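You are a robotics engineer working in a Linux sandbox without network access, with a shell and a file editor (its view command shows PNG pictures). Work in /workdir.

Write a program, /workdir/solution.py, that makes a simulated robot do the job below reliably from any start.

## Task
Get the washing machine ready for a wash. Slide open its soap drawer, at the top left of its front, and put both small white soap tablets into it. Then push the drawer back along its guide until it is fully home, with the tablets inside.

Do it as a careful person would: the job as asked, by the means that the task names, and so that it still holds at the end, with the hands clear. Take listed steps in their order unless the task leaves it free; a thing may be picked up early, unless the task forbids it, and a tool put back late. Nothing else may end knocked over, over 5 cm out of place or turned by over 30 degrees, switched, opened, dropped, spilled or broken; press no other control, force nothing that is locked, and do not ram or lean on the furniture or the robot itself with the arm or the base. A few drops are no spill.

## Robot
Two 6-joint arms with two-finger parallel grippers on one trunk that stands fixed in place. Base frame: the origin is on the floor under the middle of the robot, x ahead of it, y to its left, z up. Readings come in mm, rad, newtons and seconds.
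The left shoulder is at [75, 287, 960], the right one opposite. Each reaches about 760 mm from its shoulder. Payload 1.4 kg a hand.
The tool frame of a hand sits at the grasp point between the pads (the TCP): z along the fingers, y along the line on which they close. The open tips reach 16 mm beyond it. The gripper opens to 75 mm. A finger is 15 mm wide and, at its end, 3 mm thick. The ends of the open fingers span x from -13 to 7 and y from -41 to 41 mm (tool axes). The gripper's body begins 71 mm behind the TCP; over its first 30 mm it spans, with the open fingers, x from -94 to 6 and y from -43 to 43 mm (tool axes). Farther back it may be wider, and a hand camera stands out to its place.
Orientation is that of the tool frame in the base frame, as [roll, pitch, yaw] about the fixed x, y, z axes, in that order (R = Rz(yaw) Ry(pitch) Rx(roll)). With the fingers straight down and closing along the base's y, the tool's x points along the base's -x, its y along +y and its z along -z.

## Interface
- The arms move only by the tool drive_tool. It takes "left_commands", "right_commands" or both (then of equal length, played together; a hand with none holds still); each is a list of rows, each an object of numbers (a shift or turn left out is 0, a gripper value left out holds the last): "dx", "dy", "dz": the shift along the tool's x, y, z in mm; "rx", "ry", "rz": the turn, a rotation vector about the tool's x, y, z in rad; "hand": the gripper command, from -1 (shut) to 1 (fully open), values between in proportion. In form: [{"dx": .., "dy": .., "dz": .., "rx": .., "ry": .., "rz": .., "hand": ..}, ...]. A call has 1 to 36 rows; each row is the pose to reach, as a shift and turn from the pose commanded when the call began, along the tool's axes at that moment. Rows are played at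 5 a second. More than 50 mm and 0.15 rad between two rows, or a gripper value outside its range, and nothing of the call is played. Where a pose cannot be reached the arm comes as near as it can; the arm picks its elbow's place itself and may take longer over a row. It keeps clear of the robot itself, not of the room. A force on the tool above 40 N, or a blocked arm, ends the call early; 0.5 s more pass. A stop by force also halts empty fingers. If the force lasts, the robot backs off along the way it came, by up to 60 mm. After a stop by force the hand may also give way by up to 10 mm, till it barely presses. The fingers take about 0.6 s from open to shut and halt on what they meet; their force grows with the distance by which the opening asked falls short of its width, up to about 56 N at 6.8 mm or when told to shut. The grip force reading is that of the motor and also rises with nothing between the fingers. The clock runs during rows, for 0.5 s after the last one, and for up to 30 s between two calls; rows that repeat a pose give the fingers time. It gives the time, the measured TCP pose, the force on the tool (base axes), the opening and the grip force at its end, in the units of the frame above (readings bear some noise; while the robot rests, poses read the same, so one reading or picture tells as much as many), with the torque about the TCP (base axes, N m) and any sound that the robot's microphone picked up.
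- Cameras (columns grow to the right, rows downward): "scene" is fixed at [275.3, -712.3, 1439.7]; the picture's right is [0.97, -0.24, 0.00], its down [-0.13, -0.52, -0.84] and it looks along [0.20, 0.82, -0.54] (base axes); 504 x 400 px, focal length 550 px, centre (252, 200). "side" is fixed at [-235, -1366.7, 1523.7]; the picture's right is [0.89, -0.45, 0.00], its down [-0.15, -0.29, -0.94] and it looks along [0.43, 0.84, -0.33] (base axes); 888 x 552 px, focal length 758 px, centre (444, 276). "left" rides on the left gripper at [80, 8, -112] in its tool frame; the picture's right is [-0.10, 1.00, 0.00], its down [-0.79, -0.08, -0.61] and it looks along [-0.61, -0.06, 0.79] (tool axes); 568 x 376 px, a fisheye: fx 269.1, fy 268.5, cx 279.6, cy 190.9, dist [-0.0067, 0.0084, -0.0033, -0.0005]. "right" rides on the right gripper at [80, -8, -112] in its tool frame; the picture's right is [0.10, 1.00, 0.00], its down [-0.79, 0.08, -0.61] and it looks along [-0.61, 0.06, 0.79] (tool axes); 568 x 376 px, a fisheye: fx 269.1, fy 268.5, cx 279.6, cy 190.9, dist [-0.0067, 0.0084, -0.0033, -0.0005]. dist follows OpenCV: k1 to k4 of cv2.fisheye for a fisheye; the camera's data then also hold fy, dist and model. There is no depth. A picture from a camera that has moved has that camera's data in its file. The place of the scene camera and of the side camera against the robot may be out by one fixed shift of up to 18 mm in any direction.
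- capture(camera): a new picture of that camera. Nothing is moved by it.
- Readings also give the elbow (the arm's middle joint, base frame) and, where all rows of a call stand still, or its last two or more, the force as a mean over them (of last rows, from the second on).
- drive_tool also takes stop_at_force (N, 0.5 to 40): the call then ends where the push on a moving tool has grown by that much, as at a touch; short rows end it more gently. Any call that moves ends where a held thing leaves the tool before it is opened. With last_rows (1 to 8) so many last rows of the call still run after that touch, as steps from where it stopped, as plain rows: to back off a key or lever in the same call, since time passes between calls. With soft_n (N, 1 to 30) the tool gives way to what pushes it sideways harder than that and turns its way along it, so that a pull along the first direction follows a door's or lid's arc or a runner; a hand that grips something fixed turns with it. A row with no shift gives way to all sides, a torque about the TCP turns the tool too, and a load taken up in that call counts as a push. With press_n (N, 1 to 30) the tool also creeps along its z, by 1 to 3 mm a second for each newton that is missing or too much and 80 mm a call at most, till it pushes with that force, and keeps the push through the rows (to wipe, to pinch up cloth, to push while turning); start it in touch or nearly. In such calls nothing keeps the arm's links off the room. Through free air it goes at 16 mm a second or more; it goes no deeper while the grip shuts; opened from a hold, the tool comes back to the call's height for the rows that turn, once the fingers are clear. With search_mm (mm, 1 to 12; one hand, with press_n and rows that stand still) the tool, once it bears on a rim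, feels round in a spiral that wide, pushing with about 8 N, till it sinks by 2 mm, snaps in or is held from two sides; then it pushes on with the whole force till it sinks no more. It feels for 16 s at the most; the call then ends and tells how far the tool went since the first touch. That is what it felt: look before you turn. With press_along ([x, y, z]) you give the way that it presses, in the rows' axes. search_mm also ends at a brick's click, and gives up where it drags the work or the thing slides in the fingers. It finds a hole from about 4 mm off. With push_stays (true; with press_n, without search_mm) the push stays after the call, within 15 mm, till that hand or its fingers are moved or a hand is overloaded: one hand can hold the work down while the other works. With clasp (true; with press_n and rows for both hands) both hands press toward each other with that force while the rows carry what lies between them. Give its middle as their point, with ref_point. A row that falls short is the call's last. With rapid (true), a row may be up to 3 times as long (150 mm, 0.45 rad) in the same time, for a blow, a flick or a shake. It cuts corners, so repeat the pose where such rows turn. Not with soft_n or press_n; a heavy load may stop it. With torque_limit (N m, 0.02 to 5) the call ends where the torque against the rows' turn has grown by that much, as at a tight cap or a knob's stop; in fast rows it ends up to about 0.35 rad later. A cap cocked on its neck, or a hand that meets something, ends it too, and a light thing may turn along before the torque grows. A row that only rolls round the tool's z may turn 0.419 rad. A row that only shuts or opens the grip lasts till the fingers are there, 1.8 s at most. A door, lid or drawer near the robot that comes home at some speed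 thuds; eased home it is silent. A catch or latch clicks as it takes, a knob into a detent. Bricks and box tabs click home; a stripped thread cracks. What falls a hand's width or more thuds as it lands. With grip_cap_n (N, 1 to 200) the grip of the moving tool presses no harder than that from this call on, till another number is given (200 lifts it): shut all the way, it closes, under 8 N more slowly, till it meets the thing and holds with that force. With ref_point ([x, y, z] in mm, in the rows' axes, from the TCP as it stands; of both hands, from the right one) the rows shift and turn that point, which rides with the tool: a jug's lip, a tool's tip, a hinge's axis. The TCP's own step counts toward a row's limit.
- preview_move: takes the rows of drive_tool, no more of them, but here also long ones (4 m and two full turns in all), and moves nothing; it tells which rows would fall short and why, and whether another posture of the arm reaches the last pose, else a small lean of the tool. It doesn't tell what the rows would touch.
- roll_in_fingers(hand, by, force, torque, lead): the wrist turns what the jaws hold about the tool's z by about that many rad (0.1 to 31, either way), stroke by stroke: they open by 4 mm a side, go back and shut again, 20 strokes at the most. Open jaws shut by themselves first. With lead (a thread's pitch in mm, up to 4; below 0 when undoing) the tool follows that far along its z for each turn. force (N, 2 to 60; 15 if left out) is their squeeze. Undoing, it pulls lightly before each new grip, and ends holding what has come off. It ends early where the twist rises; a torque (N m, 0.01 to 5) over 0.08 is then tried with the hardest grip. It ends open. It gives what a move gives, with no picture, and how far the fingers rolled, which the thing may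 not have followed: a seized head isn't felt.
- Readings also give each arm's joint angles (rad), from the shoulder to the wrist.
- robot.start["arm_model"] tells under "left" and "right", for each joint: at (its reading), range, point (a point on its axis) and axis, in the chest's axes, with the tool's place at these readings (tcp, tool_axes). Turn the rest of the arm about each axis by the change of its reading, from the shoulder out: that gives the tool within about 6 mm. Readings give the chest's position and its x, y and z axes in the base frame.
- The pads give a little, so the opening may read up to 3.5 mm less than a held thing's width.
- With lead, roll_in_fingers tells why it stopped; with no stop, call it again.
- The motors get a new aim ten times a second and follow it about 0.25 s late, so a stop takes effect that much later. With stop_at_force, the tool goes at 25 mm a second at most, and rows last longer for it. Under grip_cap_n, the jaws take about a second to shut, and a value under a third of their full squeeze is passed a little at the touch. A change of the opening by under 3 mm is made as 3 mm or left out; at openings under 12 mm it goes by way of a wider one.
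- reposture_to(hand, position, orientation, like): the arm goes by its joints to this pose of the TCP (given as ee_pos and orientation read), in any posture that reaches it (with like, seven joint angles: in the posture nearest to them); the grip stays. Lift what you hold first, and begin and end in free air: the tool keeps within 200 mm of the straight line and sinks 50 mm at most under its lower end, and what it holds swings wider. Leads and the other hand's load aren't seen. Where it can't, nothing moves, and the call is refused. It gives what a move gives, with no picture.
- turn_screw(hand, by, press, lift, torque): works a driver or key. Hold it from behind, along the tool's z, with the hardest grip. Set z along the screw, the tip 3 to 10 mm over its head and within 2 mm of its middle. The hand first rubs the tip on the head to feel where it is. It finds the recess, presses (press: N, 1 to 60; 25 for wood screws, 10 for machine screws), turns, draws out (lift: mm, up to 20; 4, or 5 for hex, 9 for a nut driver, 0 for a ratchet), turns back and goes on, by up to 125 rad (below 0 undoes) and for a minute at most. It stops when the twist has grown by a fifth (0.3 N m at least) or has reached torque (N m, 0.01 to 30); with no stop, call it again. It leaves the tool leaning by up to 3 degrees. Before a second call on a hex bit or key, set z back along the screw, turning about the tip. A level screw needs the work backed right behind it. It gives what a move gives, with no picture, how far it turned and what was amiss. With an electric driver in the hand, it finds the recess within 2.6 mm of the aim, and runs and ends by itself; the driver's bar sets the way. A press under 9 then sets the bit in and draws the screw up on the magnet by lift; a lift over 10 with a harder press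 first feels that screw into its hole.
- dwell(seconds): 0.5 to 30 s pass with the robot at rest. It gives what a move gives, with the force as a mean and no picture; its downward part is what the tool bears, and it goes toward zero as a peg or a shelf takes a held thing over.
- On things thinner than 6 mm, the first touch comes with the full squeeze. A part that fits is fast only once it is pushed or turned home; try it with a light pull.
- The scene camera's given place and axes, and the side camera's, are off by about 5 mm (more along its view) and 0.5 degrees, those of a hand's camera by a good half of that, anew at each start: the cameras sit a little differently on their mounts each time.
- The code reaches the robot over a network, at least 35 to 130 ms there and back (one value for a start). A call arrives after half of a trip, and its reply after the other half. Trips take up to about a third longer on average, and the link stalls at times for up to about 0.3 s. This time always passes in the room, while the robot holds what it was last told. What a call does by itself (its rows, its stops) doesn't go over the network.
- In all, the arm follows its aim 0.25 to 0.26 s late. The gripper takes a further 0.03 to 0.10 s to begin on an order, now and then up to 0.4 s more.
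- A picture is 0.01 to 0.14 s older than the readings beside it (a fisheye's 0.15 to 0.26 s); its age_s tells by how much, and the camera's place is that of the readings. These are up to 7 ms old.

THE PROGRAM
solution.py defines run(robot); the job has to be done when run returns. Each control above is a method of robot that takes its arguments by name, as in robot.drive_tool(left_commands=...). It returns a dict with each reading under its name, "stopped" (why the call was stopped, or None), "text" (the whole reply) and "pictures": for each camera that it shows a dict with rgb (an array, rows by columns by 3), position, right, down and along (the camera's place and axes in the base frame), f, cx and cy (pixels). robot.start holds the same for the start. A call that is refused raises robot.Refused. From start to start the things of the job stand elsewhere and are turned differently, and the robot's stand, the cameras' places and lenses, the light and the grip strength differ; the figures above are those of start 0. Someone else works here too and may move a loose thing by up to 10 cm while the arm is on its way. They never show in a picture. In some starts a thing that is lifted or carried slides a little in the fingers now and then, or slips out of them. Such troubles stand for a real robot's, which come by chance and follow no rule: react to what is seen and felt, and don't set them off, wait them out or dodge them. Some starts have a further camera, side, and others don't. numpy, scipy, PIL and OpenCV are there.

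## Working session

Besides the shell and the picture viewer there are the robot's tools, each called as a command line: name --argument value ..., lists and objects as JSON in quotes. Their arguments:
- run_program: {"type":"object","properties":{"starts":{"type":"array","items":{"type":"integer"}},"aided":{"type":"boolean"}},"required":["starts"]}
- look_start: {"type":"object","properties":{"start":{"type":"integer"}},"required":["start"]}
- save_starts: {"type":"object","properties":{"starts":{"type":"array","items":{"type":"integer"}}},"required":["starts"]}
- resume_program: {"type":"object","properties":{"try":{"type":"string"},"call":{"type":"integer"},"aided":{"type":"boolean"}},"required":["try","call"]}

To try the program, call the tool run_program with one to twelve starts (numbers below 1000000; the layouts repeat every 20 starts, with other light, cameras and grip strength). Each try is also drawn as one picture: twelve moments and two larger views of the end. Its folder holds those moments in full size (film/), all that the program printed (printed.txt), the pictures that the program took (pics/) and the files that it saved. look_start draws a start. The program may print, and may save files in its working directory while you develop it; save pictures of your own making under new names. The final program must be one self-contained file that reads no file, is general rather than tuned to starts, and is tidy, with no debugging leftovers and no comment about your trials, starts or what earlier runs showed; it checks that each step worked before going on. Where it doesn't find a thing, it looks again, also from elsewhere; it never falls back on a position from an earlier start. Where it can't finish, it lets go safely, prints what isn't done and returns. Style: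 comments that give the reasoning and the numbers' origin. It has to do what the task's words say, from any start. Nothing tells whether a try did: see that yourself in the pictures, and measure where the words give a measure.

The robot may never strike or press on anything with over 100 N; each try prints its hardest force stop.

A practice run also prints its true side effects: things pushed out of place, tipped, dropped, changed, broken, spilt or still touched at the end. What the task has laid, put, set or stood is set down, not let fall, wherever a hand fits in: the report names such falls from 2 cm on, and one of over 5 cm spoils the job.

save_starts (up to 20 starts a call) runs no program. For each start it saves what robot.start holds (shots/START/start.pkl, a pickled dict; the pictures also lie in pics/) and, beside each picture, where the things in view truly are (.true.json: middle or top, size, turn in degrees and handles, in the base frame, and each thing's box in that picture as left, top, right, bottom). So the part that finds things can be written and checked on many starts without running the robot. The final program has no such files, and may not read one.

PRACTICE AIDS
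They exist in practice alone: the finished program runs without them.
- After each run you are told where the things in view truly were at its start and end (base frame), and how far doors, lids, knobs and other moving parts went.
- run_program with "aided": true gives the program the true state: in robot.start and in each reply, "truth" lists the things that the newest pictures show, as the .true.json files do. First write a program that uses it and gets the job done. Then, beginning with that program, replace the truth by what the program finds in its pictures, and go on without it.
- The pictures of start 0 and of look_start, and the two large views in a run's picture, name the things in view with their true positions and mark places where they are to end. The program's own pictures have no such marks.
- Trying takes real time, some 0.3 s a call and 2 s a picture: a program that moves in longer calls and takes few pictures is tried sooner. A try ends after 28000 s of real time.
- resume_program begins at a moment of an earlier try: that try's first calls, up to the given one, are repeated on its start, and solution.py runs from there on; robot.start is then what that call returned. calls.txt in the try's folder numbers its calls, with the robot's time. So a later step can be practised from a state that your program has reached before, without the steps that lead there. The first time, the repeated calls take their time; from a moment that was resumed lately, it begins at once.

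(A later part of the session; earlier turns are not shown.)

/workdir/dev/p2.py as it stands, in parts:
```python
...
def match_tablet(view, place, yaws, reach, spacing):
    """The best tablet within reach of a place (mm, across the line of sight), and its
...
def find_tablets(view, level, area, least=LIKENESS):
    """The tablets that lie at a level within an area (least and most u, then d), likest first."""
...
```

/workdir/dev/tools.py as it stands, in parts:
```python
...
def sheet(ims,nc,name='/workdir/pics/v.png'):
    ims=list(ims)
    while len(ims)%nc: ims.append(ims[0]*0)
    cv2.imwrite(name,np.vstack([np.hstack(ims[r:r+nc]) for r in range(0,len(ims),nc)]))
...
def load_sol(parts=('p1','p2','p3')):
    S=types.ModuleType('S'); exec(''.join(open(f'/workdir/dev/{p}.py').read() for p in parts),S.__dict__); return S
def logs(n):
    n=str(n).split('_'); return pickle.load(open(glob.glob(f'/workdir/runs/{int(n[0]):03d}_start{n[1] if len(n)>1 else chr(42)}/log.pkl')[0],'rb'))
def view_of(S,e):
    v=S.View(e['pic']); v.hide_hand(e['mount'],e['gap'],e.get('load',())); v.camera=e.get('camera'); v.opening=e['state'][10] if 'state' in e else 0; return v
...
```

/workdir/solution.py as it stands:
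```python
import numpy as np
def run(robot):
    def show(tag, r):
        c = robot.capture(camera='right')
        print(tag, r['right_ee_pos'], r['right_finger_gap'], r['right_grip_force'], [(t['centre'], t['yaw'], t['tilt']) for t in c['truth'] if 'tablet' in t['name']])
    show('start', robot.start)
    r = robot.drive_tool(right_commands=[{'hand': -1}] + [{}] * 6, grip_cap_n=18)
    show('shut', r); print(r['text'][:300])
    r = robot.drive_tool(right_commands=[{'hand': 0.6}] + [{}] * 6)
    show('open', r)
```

```bash
cd /workdir/dev; cat > t18.py <<'E'
from tools import *
S=load_sol(); ims=[]
for r in sys.argv[1:]:
    L=logs(r)
    for i,e in enumerate(L):
        if e['finds'] and e['finds'][0][0]<800:
            v=view_of(S,e); got=S.find_tablets(v,741,(-77,0,-154,45),.12)
            print(r,i,'m%.2f'%e['match'],[np.r_[g[:2],g[3]*57.3,100*S.match_tablet(v,g[:3],[g[3]],2,1.)[0]].round().astype(int).tolist() for g in got],'true',[np.r_[t[:3],t[3]*57.3%180].round().astype(int).tolist() for t in e['tabs'] if t[2]<800])
            a=e['pic']['rgb'][:,:,::-1][:230,20:330]; a=np.uint8(np.clip(a*(110/a.mean()),0,255)); cv2.putText(a,f'{r} {i}',(3,14),0,.45,(0,0,255),1); ims.append(a)
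sheet(ims,5)
E
python3 t18.py 10_112 10_100 10_105 10_110 10_109; grep -h -E "plan_grasp" ../runs/010_start1{12,00,05,10,09}/trace.txt | awk '{print $(NF-2)}' | tr '\n' ' '; echo; grep -h -E "grip<deliver|grip<pick" ../runs/010_start1{12,00,05,10,09}/trace.txt | sed 's/  */ /g; s/lag.*gap/gap/' | cut -c1-80 | paste - -
```

```text
10_112 8 m0.74 [[-39, -98, 0, 57], [-48, -67, 90, 15]] true [[-40, -100, 741, 1]]
10_112 13 m0.76 [[-39, -98, 0, 62], [-36, -60, 8, 40], [-50, -27, 98, 15]] true [[-39, -60, 741, 2], [-40, -100, 741, 1]]
10_100 8 m0.69 [[-44, -90, 173, 51], [-49, -58, 83, 20]] true [[-44, -91, 741, 177]]
10_100 13 m0.75 [[-42, -79, 0, 33], [-56, -38, 0, 22], [-21, -127, 0, 13]] true [[-42, -81, 755, 0], [-44, -91, 741, 177]]
10_105 8 m0.71 [[-38, -98, 0, 56], [-49, -67, 90, 18]] true [[-40, -99, 741, 0]]
10_105 13 m0.77 [[-37, -99, 0, 54], [-39, -59, 0, 47], [-48, -24, 90, 8]] true [[-42, -58, 741, 178], [-40, -99, 741, 0]]
10_110 11 m0.74 [[-40, -94, 0, 58], [-51, -62, 90, 20]] true [[-42, -95, 741, 0]]
10_110 16 m0.73 [[-35, -82, 90, 25], [-55, -127, 0, 13]] true [[-35, -88, 755, 90], [-42, -95, 741, 0]]
10_110 17 m0.69 [[-35, -86, 90, 31], [-56, -131, 173, 14]] true [[-35, -88, 755, 90], [-42, -95, 741, 0]]
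10_109 8 m0.63 [[-41, -97, 0, 63], [-50, -65, 90, 19]] true [[-42, -98, 741, 1]]
10_109 13 m0.72 [[-33, -89, 90, 34], [-55, -126, 0, 13]] true [[-34, -92, 755, 91], [-42, -98, 741, 1]]
10_109 14 m0.82 [[-34, -90, 98, 34], [-51, -39, 98, 14], [-58, -130, 0, 11]] true [[-34, -92, 755, 91], [-42, -98, 741, 1]]
0.0 0.1 0.0 0.0 0.0 0.2 0.2 0.1 0.1 0.0 0.8 0.0 0.0 0.0 1.0 1.0 0.5 0.5 0.1 0.0 0.0 0.0 0.0 0.3 0.3 0.1 0.1 1.2 2.2 1.2 1.4 2.2 0.0 0.0 0.1 0.3 2.3 2.3 2.2 2.4 0.0 1.3 0.0 0.0 0.3 1.3 1.3 1.3 1.3 
30 54s r grip<pick tip [ 53.9 89.5 852.9] gap 23.7 15.0 slk 29 59 	42 78s r grip<deliver tip [ -43.4 -100. 746.8] gap 35.5 0.1 slk 30 88 
64 119s r grip<pick tip [-14.4 89.2 855.2] gap 23.7 14.8 slk 6 61 	76 140s r grip<deliver tip [-44.1 -61.2 750.8] gap 35.5 0.1 slk 24 85 
29 51s r grip<pick tip [114.5 68.3 854.8] gap 23.6 14.7 slk 88 104 	42 74s r grip<deliver tip [-47.1 -94.2 760.4] gap 35.6 0.1 slk 3 79 
64 115s r grip<pick tip [ -1.9 56. 854.7] gap 23.5 16.2 slk 6 70 	75 134s r grip<deliver tip [-42.2 -82.1 760.1] gap 35.5 0.1 slk 5 82 
30 53s r grip<pick tip [120.6 65.2 852.6] gap 23.5 15.1 slk 57 62 	42 77s r grip<deliver tip [ -41.2 -101. 745.9] gap 35.7 0.2 slk 22 84 
65 121s r grip<pick tip [ 22.3 46. 854.6] gap 23.5 14.5 slk 5 42 	78 143s r grip<deliver tip [-44.6 -58.4 751.4] gap 35.5 0.1 slk 12 79 
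33 62s r grip<pick tip [150.7 59.6 854.6] gap 23.5 15.2 slk 6 52 	44 84s r grip<deliver tip [-46.8 -93.7 780.2] gap 35.6 0.0 slk 3 111 
64 122s r grip<pick tip [ 5.6 50.2 857.5] gap 35.6 15.5 slk 5 111 	74 140s r grip<deliver tip [-47.1 -91.2 784.8] gap 47.6 0.1 slk 4 117 
30 50s r grip<pick tip [147.8 57.5 852.6] gap 23.6 15.2 slk 90 102 	41 72s r grip<deliver tip [-45.4 -99.5 770.6] gap 35.6 0.0 slk 1 79 
62 109s r grip<pick tip [ 4.4 74.1 856.4] gap 35.6 14.9 slk 4 81 	74 128s r grip<deliver tip [-43. -94.7 764.7] gap 47.7 0.2 slk 2 80 
```

View /workdir/pics/v.png

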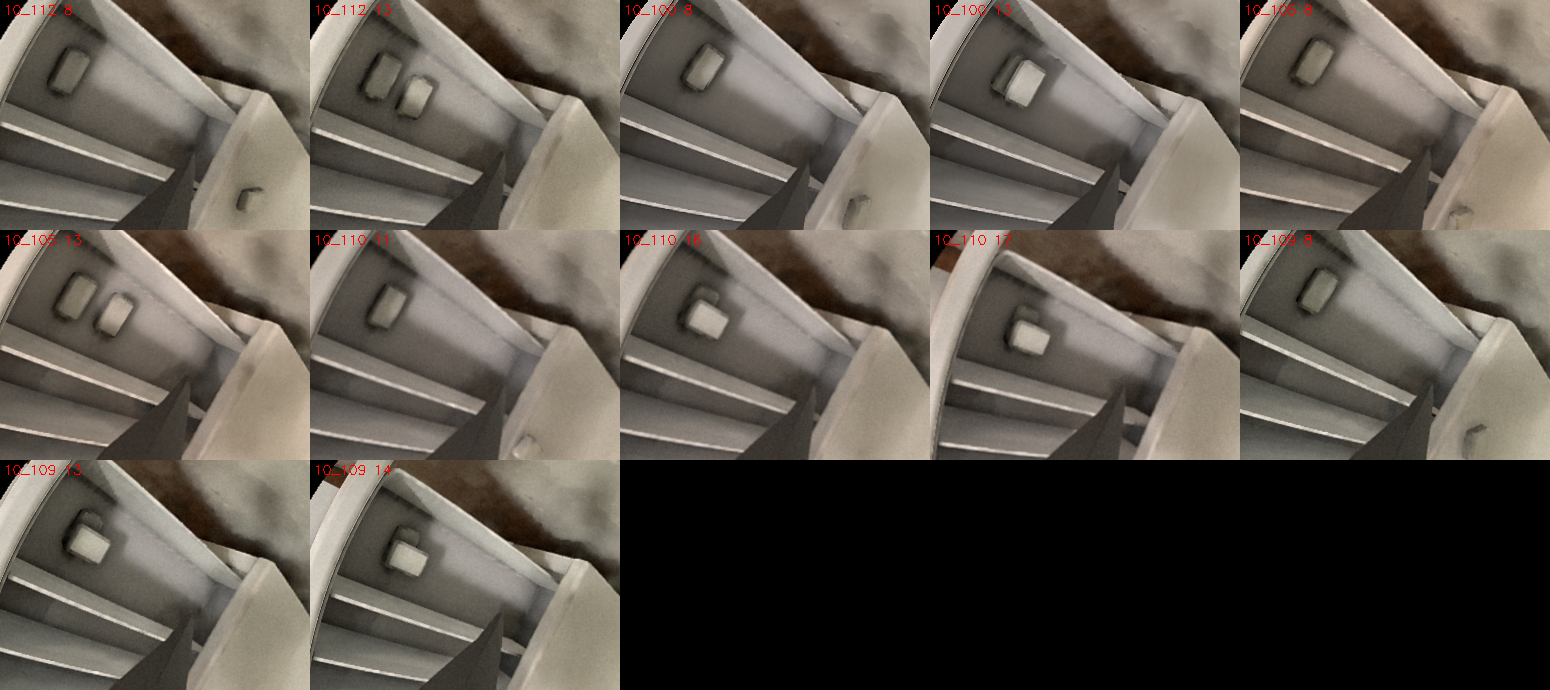

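```bash
cd /workdir/dev && cat build.sh && wc -l p*.py harness.py && cat p1.py
```

```text
#!/bin/bash
cd /workdir/dev
cat p1.py p2.py p3.py p4.py > ../solution.py
if [ "$1" != final ]; then echo "USE_TRUTH=${1:-False}" >> ../solution.py; cat harness.py >> ../solution.py; fi
python3 -c "import ast;ast.parse(open('/workdir/solution.py').read())"
  437 p1.py
  431 p1_old.py
  108 p2.py
   68 p2_outline.py
  106 p2_r2.py
  331 p3.py
  323 p4.py
   54 plan0.py
   74 harness.py
 1932 total
"""Put two soap tablets into the drawer of a washing machine and push it home.

The left hand pinches the drawer's handle, draws it out and keeps hold of it,
the right hand brings the tablets, and the left hand pushes the drawer home.

The arms are soft and their readings are off by millimetres and degrees, which
is as much as a tablet is high. So before each close approach the hand's own
camera is matched against a line drawing of the machine, and all plans are made
in the machine's frame: origin on the floor under the front of the shut
drawer's handle, u to the right, d into the machine, z up. Lengths are in mm.
"""
import cv2
import numpy as np
from scipy.ndimage import map_coordinates
from scipy.spatial.transform import Rotation

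DEG = np.pi / 180


class Trouble(Exception):
    """A step failed in a way that its own retries could not mend."""


# ------------------------------------------------------------------ geometry
# Poses are 4 x 4 matrices. All helpers also take stacks of them.

def pose(position, axes):
    position, axes = np.asarray(position, float), np.asarray(axes, float)
    result = np.zeros(np.broadcast_shapes(position.shape[:-1], axes.shape[:-2]) + (4, 4))
    result[..., :3, :3], result[..., :3, 3], result[..., 3, 3] = axes, position, 1
    return result


def turned(vector):
    return Rotation.from_rotvec(vector).as_matrix()


def yawed(angle):
    return turned(np.multiply.outer(angle, [0, 0, 1]))


def nudge(step):
    """The pose for a shift (first three numbers) and a rotation vector (last three)."""
    return pose(step[..., :3], turned(step[..., 3:6]))


def step_between(start, end):
    """The shift and rotation vector that lead from one pose to another, in its axes."""
    relative = np.linalg.inv(start) @ end
    return np.r_[relative[:3, 3], Rotation.from_matrix(relative[:3, :3]).as_rotvec()]


def placed(where, points):
    """Points (n x 3) given in a pose's own frame, in the frame around it."""
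    return np.asarray(points) @ np.swapaxes(where[..., :3, :3], -1, -2) + where[..., None, :3, 3]


def shifted(where, shift):
    return pose(where[..., :3, 3] + shift, where[..., :3, :3])


def aimed(heading, tilt, roll=0.0):
    """Tool axes: fingers tilted from straight down toward a heading, the camera
    under them, and then rolled about their own length."""
    return yawed(heading) @ turned(np.multiply.outer(np.pi - tilt, [0, 1, 0])) @ yawed(roll)


def along_line(corners, spacing):
    """Evenly spread points on a polyline, with its direction at each."""
    corners = np.asarray(corners, float)
    points, directions = [], []
    for a, b in zip(corners[:-1], corners[1:]):
        length = np.linalg.norm(b - a)
        count = max(1, round(length / spacing))
        points.append(a + np.outer((np.arange(count) + 0.5) / count, b - a))
        directions.append(np.tile((b - a) / length, (count, 1)))
    return np.vstack(points), np.vstack(directions)


def evolve(score, population, rounds, keep=60):
    """The fittest rows of a population, best first, after some rounds of breeding.

    Children differ from a parent by the difference of two others, so the search
    narrows by itself and needs no step sizes."""
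    random = np.random.default_rng(0)
    for _ in range(rounds):
        best = population[np.argsort(-score(population))[:keep]]
        a, b, c = best[random.integers(keep, size=(3, 12 * keep))]
        population = np.vstack([best, a + random.uniform(0.1, 0.8, (len(a), 1)) * (b - c)])
    return population[np.argsort(-score(population))[:keep]]


# --------------------------------------------------------------- the machine
# Its sizes were measured from pictures of it; only its place is unknown.

TOP, FRONT, LEFT, RIGHT = 850.0, 24.9, -107.1, 484.0
TRAVEL = 200.0
TRAY_FLOOR, TRAY_RIM, TRAY_FRONT = 741.0, 815.0, 46.4
TRAY_WALLS = (-80.6, 4.5, 48.3, 88.9)       # the wide compartment is the first
PANEL = (-105.9, 107.2, 731.5, 824.0)       # the drawer's front: left, right, bottom, top
PANEL_BACK = 43.0
HANDLE = (-60.0, 60.9, 744.1, 767.1)
HANDLE_FRONT = -2.4
DISPLAY = (314.4, 457.4, 782.9, 811.4)
DISPLAY_FRONT = 21.9
DIAL, DIAL_RADIUS = (185.0, 2.7, 776.0), 20.2
SEAMS = (727.6, 829.0, 109.0)               # round the control strip: lower, upper, upright
TABLET = np.array([36.0, 24.0, 14.0])
CHAMFER = 3.3                               # on all of a tablet's edges

# How a line shows: any change of brightness, the border of something dark
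# (drawn anticlockwise as seen), a thin dark line, a thin bright line.
STEP, BORDER, GROOVE, RIDGE = range(4)


class Drawing:
    """Points on lines, each with the line's direction, its kind, and whether it
    rides with the drawer."""

    def __init__(self, lines, spacing):
        parts = [along_line(corners, spacing) for corners, _, _ in lines]
        counts = [len(points) for points, _ in parts]
        self.points = np.vstack([points for points, _ in parts])
        self.directions = np.vstack([directions for _, directions in parts])
        self.kinds = np.repeat([kind for _, kind, _ in lines], counts)
        self.rides = np.repeat([rides for _, _, rides in lines], counts)

    def keep(self, chosen):
        for name in ("points", "directions", "kinds", "rides"):
            setattr(self, name, getattr(self, name)[chosen])
        return self

    def at(self, opening):
        return self.points - np.multiply.outer(np.multiply.outer(opening, self.rides), [0, 1, 0])


def upright_rectangle(sides, depth):
    left, right, bottom, top = sides
    return [(left, depth, bottom), (right, depth, bottom), (right, depth, top),
            (left, depth, top), (left, depth, bottom)]


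def machine_drawing(opening, from_front):
    """The lines of the machine that show in any light, seen from in front of the
    handle or else from above. Its edges are rounded, so their outlines lie a
    millimetre or two off the faces' planes."""
    lower, upper, upright = SEAMS
    shut = opening < 30
    seam_start = (LEFT if shut else upright) + 8
    angles = np.linspace(0, 2 * np.pi, 17)
    dial = DIAL + DIAL_RADIUS * np.c_[np.cos(angles), 0 * angles, np.sin(angles)]
    fixed = [([(seam_start, FRONT, z), (RIGHT - 12, FRONT, z)], GROOVE) for z in (lower, upper)]
    fixed += [([(u, FRONT + 2, 560), (u, FRONT + 2, 720)], STEP) for u in (LEFT - 3.8, RIGHT)]
    fixed += [(upright_rectangle(DISPLAY, DISPLAY_FRONT), BORDER), (dial, BORDER)]
    riding = []
    if from_front:
        left, right, _, top = HANDLE
        riding += [(upright_rectangle(HANDLE, HANDLE_FRONT), STEP),
                   ([(left, HANDLE_FRONT, top), (left, FRONT, top),
                     (right, FRONT, top), (right, HANDLE_FRONT, top)], STEP)]
    else:
        fixed.append(([(LEFT, FRONT + 15, TOP - 0.3), (LEFT, FRONT + 255, TOP - 0.3)], STEP))
    if shut:
        fixed.append(([(upright, FRONT, lower + 5), (upright, FRONT, upper - 5)], GROOVE))
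    else:
        left, right, bottom, top = PANEL
        fixed.append(([(LEFT + 15, FRONT + 1.5, upper + 0.8), (upright - 10, FRONT + 1.5, upper + 0.8)], STEP))
        riding += [([(u, TRAY_FRONT + 6, TRAY_RIM + z), (u, TRAY_FRONT + 170, TRAY_RIM + z)], RIDGE)
                   for u, z in zip(TRAY_WALLS, (1.6, -1, -1, 0.2))]
        riding += [([(u, FRONT + 2, bottom + 6), (u, FRONT + 2, top - 8)], STEP) for u in (left, right)]
        across = [(PANEL_BACK, top + 1), (FRONT, bottom)] + [(FRONT - 1.7, top - 0.6)] * (not from_front)
        riding += [([(left + 10, d, z), (right - 5, d, z)], STEP) for d, z in across]
    return Drawing([line + (0,) for line in fixed] + [line + (1,) for line in riding], 7)


def in_sight(eye, points, opening):
    """Which points no part of the machine hides. The parts are drawn a little
    small, so that they do not hide their own edges."""
    back = PANEL_BACK - opening
    parts = [((LEFT + 2, FRONT + 3, 0), (RIGHT - 1, 620, TOP - 4)),
             ((PANEL[0] + 1, FRONT + 2.5 - opening, PANEL[2] + 1), (PANEL[1] - 1, back - 1, PANEL[3] - 1)),
             ((HANDLE[0] + 1, HANDLE_FRONT + 1 - opening, HANDLE[2] + 1),
              (HANDLE[1] - 1, FRONT - 1 - opening, HANDLE[3] - 1)),
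             (np.add(DIAL, (-20, 2, -20)), np.add(DIAL, (20, FRONT, 20)))]
    parts += [((u - 1, back, TRAY_FLOOR), (u + 1, FRONT + 5, TRAY_RIM - 3)) for u in TRAY_WALLS]
    parts.append(((TRAY_WALLS[0], back, TRAY_FLOOR - 4), (TRAY_WALLS[-1], FRONT + 5, TRAY_FLOOR - 1)))
    rays = points - eye + 1e-9
    seen = np.ones(rays.shape[:-1], bool)
    for low, high in parts:
        a, b = (low - eye) / rays, (high - eye) / rays
        enter, leave = np.minimum(a, b).max(-1), np.maximum(a, b).min(-1)
        seen &= (enter > leave) | (enter > 1) | (leave < 0)
    return seen


# ------------------------------------------------------------------ pictures

# One finger as its camera sees it (tool axes, y from the pad outward), measured
# on the gripper: down its back to the tip, and up the inner edge.
FINGER_OUTLINE = np.array([(7, 23.4, -50.9), (7, 7.5, -12.7), (7, 2.7, 14), (7, 0, 14),
                           (-5.2, 0, 14), (-22.7, 0, -9), (-40.4, 0, -37)])


def both_fingers(points, gap):
    one = np.asarray(points, float) + [0, gap / 2, 0]
    return one, one * [1, -1, 1]


class View:
    """A picture from a hand's camera, with the means to match lines in it."""

    HEADINGS = 16

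    def __init__(self, picture):
        self.picture = picture
        self.rgb = np.asarray(picture["rgb"], np.float32)
        # In log brightness a contrast is the same in dim and in bright light.
        self.grey = np.log(cv2.GaussianBlur(self.rgb.mean(2), (0, 0), 0.6) + 10)
        rows, columns = np.indices(self.grey.shape)
        # The lens is black from a little over one radian off its axis.
        self.free = np.hypot(columns - picture["cx"], rows - picture["cy"]) < 1.03 * picture["f"]
        self.free[:4] = self.free[-4:] = self.free[:, :4] = self.free[:, -4:] = False

    def project(self, camera, points):
        """Pixels of points for a camera at that pose (OpenCV's fisheye model)."""
        x, y, z = np.moveaxis((points - camera[..., None, :3, 3]) @ camera[..., :3, :3], -1, 0)
        radius = np.hypot(x, y) + 1e-9
        angle = np.minimum(np.arctan2(radius, z), 1.5)
        scale = angle * np.polyval([*self.picture["dist"][::-1], 1], angle * angle) / radius
        return np.stack([self.picture["cx"] + self.picture["f"] * scale * x,
                         self.picture["cy"] + self.picture["fy"] * scale * y], -1)

    def normals(self, camera, points, directions):
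        run = self.project(camera, points + 0.1 * directions) - self.project(camera, points)
        run /= np.linalg.norm(run, axis=-1, keepdims=True) + 1e-9
        return np.stack([-run[..., 1], run[..., 0]], -1)

    def index(self, pixels):
        rows, columns = self.grey.shape
        return (np.clip(pixels[..., 1] + 0.5, 0, rows - 1).astype(int),
                np.clip(pixels[..., 0] + 0.5, 0, columns - 1).astype(int))

    def heading(self, normals):
        angle = np.arctan2(normals[..., 1], normals[..., 0])
        return np.round(angle * self.HEADINGS / (2 * np.pi)).astype(int) % self.HEADINGS

    def hide_hand(self, mount, gap, load=()):
        """Leave out what the fingers, the gripper's body and a load (its corners) cover."""
        covered = np.zeros(self.grey.shape, np.uint8)
        outline = np.vstack([FINGER_OUTLINE, [(-75, 0, -47), (-96, 0, -64), (7, 25, -64)]])
        for finger in both_fingers(outline, gap):
            pixels = self.project(mount, along_line(np.vstack([finger, finger[:1]]), 3)[0])
            cv2.fillPoly(covered, [np.int32(pixels)], 1)
        (left, top), (right, _) = np.int32(self.project(mount, np.array([(7, -62, -59), (7, 62, -59.0)])))
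        covered[top:, left:right] = 1
        if len(load):
            cv2.fillConvexPoly(covered, cv2.convexHull(np.int32(self.project(mount, load))), 1)
        self.free &= cv2.dilate(covered, np.ones((11, 11))) == 0

    def line_maps(self, reach, half):
        """For each kind of line and each heading of its normal: how clearly such
        a line passes within reach of a pixel, from 0 to 1 (0.5 at contrast half)."""
        smooth = cv2.GaussianBlur(self.grey, (0, 0), 0.9)
        gy, gx = np.gradient(smooth)
        (gxy, gxx), gyy = np.gradient(gx), np.gradient(gy, axis=0)
        maps = np.zeros((4, self.HEADINGS) + smooth.shape, np.float32)
        disc = cv2.getStructuringElement(cv2.MORPH_ELLIPSE, (2 * reach + 1,) * 2)
        for k in range(self.HEADINGS):
            angle = 2 * np.pi * k / self.HEADINGS
            c, s = np.float32(np.cos(angle)), np.float32(np.sin(angle))
            rise, sideways = c * gx + s * gy, np.abs(c * gy - s * gx)
            bend = 3 * (c * c * gxx + 2 * c * s * gxy + s * s * gyy)
            for kind, contrast in ((BORDER, rise - sideways), (GROOVE, bend - np.abs(rise) - sideways),
                                   (RIDGE, -bend - np.abs(rise) - sideways)):
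                contrast = np.maximum(3 * contrast, 0) * self.free
                near = cv2.dilate(contrast / (contrast + half), disc)
                maps[kind, k] = cv2.GaussianBlur(near, (0, 0), 0.5 + reach / 2)
        maps[STEP] = np.maximum(maps[BORDER], np.roll(maps[BORDER], self.HEADINGS // 2, 0))
        return maps

    def nearest_lines(self, pixels, normals, kinds, reach):
        """How far along its normal each point's line really lies, and its contrast."""
        offsets = np.arange(-reach - 2, reach + 2.01, 0.25)
        runs = normals[:, None, None, ::-1] * [1, -1] * np.arange(-2, 3)[:, None]
        grid = pixels[:, None, None] + offsets[:, None, None] * normals[:, None, None] + runs
        profile = map_coordinates(self.grey, [grid[..., 1], grid[..., 0]], order=1, mode="nearest").mean(2)
        before, middle, after = profile[:, :-16], profile[:, 8:-8], profile[:, 16:]
        rise = profile[:, 12:-4] - profile[:, 4:-12]
        contrast = np.choose(kinds[:, None], [np.abs(rise), rise, np.minimum(before, after) - middle,
                                              middle - np.maximum(before, after)])
        best = contrast.argmax(1)
        inside = (best > 0) & (best < contrast.shape[1] - 1)
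        return offsets[8:-8][best], np.maximum(contrast.max(1), 0) * inside

    def fit(self, scene, drawing, guess, mean, covariance, reaches, clear=0.12):
        """Adjust some unknowns till a drawing lies on the picture's lines.

        scene(unknowns) gives the camera's pose and the drawing's points; mean and
        covariance say what is known beforehand. Returns the unknowns, their new
        covariance and, for each point, how well a line bears it out (0 to 1)."""
        unknowns, prior = np.array(guess, float), np.linalg.inv(covariance)
        probes = 1e-3 * np.sqrt(np.diag(covariance))
        for reach in reaches:
            camera, points = scene(unknowns)
            pixels, normals = self.project(camera, points), self.normals(camera, points, drawing.directions)
            offsets, contrast = self.nearest_lines(pixels, normals, drawing.kinds, reach)
            trust = np.minimum(contrast / clear, 1) * self.free[self.index(pixels)]
            moved = self.project(*scene(unknowns + np.diag(probes))) - pixels
            slopes = (moved * normals).sum(-1).T / probes
            change, misfit = np.zeros(len(unknowns)), offsets
            for _ in range(6):
                support = trust / (1 + (3 * misfit / reach) ** 2)
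                # Neighbouring points err alike, so each counts as good to half the reach only.
                weighted = slopes.T * support / (reach / 2) ** 2
                information = weighted @ slopes + prior
                change = np.linalg.solve(information, weighted @ offsets + prior @ (mean - unknowns))
                misfit = offsets - slopes @ change
            unknowns += change
        return unknowns, np.linalg.inv(information), support


def find_mount(view, nominal, gap):
    """The camera's pose on its gripper. The given one is off by about 2.5 mm and
    0.3 degrees; the dark fingers in the picture tell the rest."""
    one, other = both_fingers(FINGER_OUTLINE, gap)
    drawing = Drawing([(one, BORDER, 0), (other[::-1], BORDER, 0)], 3.5)
    spread = np.diag(np.square([3, 3, 3, 0.3 * DEG, 0.3 * DEG, 0.3 * DEG]))
    error, _, support = view.fit(lambda e: (nominal @ nudge(e), drawing.points), drawing,
                                 np.zeros(6), np.zeros(6), spread, (14, 10, 6, 4, 3, 2))
    return nominal @ nudge(error), support.mean()


# The share of the drawing that has to lie on lines of a picture. The right pose
# gives a third to nine tenths, by the light; a wrong one a quarter at the most.
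MATCH = 0.3


class Belief:
    """Where one hand stands to the machine, kept up as by a Kalman filter.

    The state is the machine's place and yaw in the arm's readings (0-3), the
    shift and turn of the true tool from the read one (4-9), and how far the
    drawer is out (10)."""

    # The readings are off by some mm and 2 to 6 degrees, all axes together.
    FRESH = np.array([25, 25, 4, 6 * DEG, 6, 6, 6, 2.5 * DEG, 2.5 * DEG, 2.5 * DEG, 2])

    def __init__(self, state, spread):
        self.state, self.covariance = np.array(state, float), np.diag(np.square(spread))

    @staticmethod
    def machine(state):
        return pose(state[..., :3], yawed(state[..., 3]))

    @classmethod
    def true_tool(cls, state, reading):
        """The tool's pose in the machine's frame when the arm reads this pose."""
        return np.linalg.inv(cls.machine(state)) @ reading @ nudge(state[..., 4:10])

    def reading_for(self, tool):
        return self.machine(self.state) @ tool @ np.linalg.inv(nudge(self.state[4:10]))

    def loosen(self, step):
        """The arm's error changes with its posture: the more, the farther it went."""
        way = np.linalg.norm(step[:3]) / 200 + np.linalg.norm(step[3:])
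        self.covariance[4:10, 4:10] += np.diag(np.repeat([1.5 + 2 * way, (0.4 + 0.7 * way) * DEG], 3) ** 2)

    def set_opening(self, opening, spread):
        self.state[10], self.covariance[10], self.covariance[:, 10] = opening, 0, 0
        self.covariance[10, 10] = spread ** 2

    def update(self, view, reading, mount, from_front, guesses=None):
        """Match the machine's drawing to a picture. Returns the share of its points
        that lie on lines there; the belief changes only if that is convincing."""
        drawing = machine_drawing(self.state[10], from_front)

        def scene(state):
            return self.true_tool(state, reading) @ mount, drawing.at(state[..., 10])

        def surprise(states):
            off = states - self.state
            return (off @ np.linalg.inv(self.covariance) * off).sum(-1) / 2

        camera, points = scene(self.state)
        drawing.keep(in_sight(camera[:3, 3], points, self.state[10])
                     & view.free[view.index(view.project(camera, points))])
        if len(drawing.points) < 25:
            return 0.0
        headings = view.heading(view.normals(*scene(self.state), drawing.directions))
        if guesses is None:
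            guesses = np.random.default_rng(0).multivariate_normal(self.state, self.covariance, 6000)
        # Blurred maps first: the drawing may start some 30 pixels off its lines.
        for reach in (4, 1):
            maps = view.line_maps(reach, 0.1)

            def score(states):
                where = view.index(view.project(*scene(states)))
                return maps[(drawing.kinds, headings) + where].sum(-1) - surprise(states) / 2

            guesses = evolve(score, guesses, 3)
        fits = [view.fit(scene, drawing, guess, self.state, self.covariance, (5, 4, 3, 2.5, 2.5))
                for guess in guesses[:24:4]]
        state, covariance, support = max(fits, key=lambda fit: fit[2].sum() - surprise(fit[0]) / 2)
        if support.mean() > MATCH:
            self.state, self.covariance = state, covariance
        return support.mean()


def find_machine(view, reading, mount):
    """A first belief from the two dark marks on the white control strip, the
    display and the copper dial; None if the machine's lines do not bear it out."""
    display = [(u, DISPLAY_FRONT, np.mean(DISPLAY[2:])) for u in np.linspace(*DISPLAY[:2], 7)[1:-1]]
    dial = np.add(DIAL, [(0, 0, 0), (10, 0, 0), (-10, 0, 0), (0, 0, 8), (0, 0, -8)])
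    by_display = [(u, FRONT, z) for u, z in ((245, 795), (285, 795), (370, 750), (410, 750), (350, 840), (420, 840))]
    by_dial = [(u, FRONT, z) for u, z in ((125, 776), (245, 776), (185, 840), (185, 715), (50, 795), (-50, 795))]
    marks = np.vstack([display, dial, by_display, by_dial])
    # Copper is dark in the blue channel.
    blue = np.log(cv2.GaussianBlur(view.rgb[..., 2], (0, 0), 2) + 10)

    def score(states):
        where = view.index(view.project(Belief.true_tool(states, reading) @ mount, marks))
        shade, hidden = blue[where], ~view.free[where]
        dark, light = np.where(hidden, 6, shade)[:, :10], np.where(hidden, 3, shade)[:, 10:]
        strip = light.mean(1) - light.std(1)
        return (np.minimum(strip - dark[:, :5].mean(1), 1.2) + np.minimum(strip - dark[:, 5:].mean(1), 0.8)
                + 0.5 * strip - 0.02 * np.square(states[:, 4:] / Belief.FRESH[4:]).sum(1))

    # Anywhere within the arms' reach, its front more or less toward the robot.
    random = np.random.default_rng(0)
    states = random.normal(0, Belief.FRESH, (150000, 11))
    states[:, [0, 1, 3]] = random.uniform([400, -350, -160 * DEG], [850, 250, -70 * DEG], (len(states), 3))
    states = evolve(score, states, 4, keep=150)
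    belief = Belief(np.r_[states[0, :4], np.zeros(7)], Belief.FRESH * np.r_[2, 2, 1, 2, np.ones(7)])
    belief.state = states[0]
    guesses = states[random.integers(40, size=6000)] + random.normal(0, Belief.FRESH / 4, (6000, 11))
    quality = belief.update(view, reading, mount, True, guesses)
    return belief if quality > MATCH else None
```

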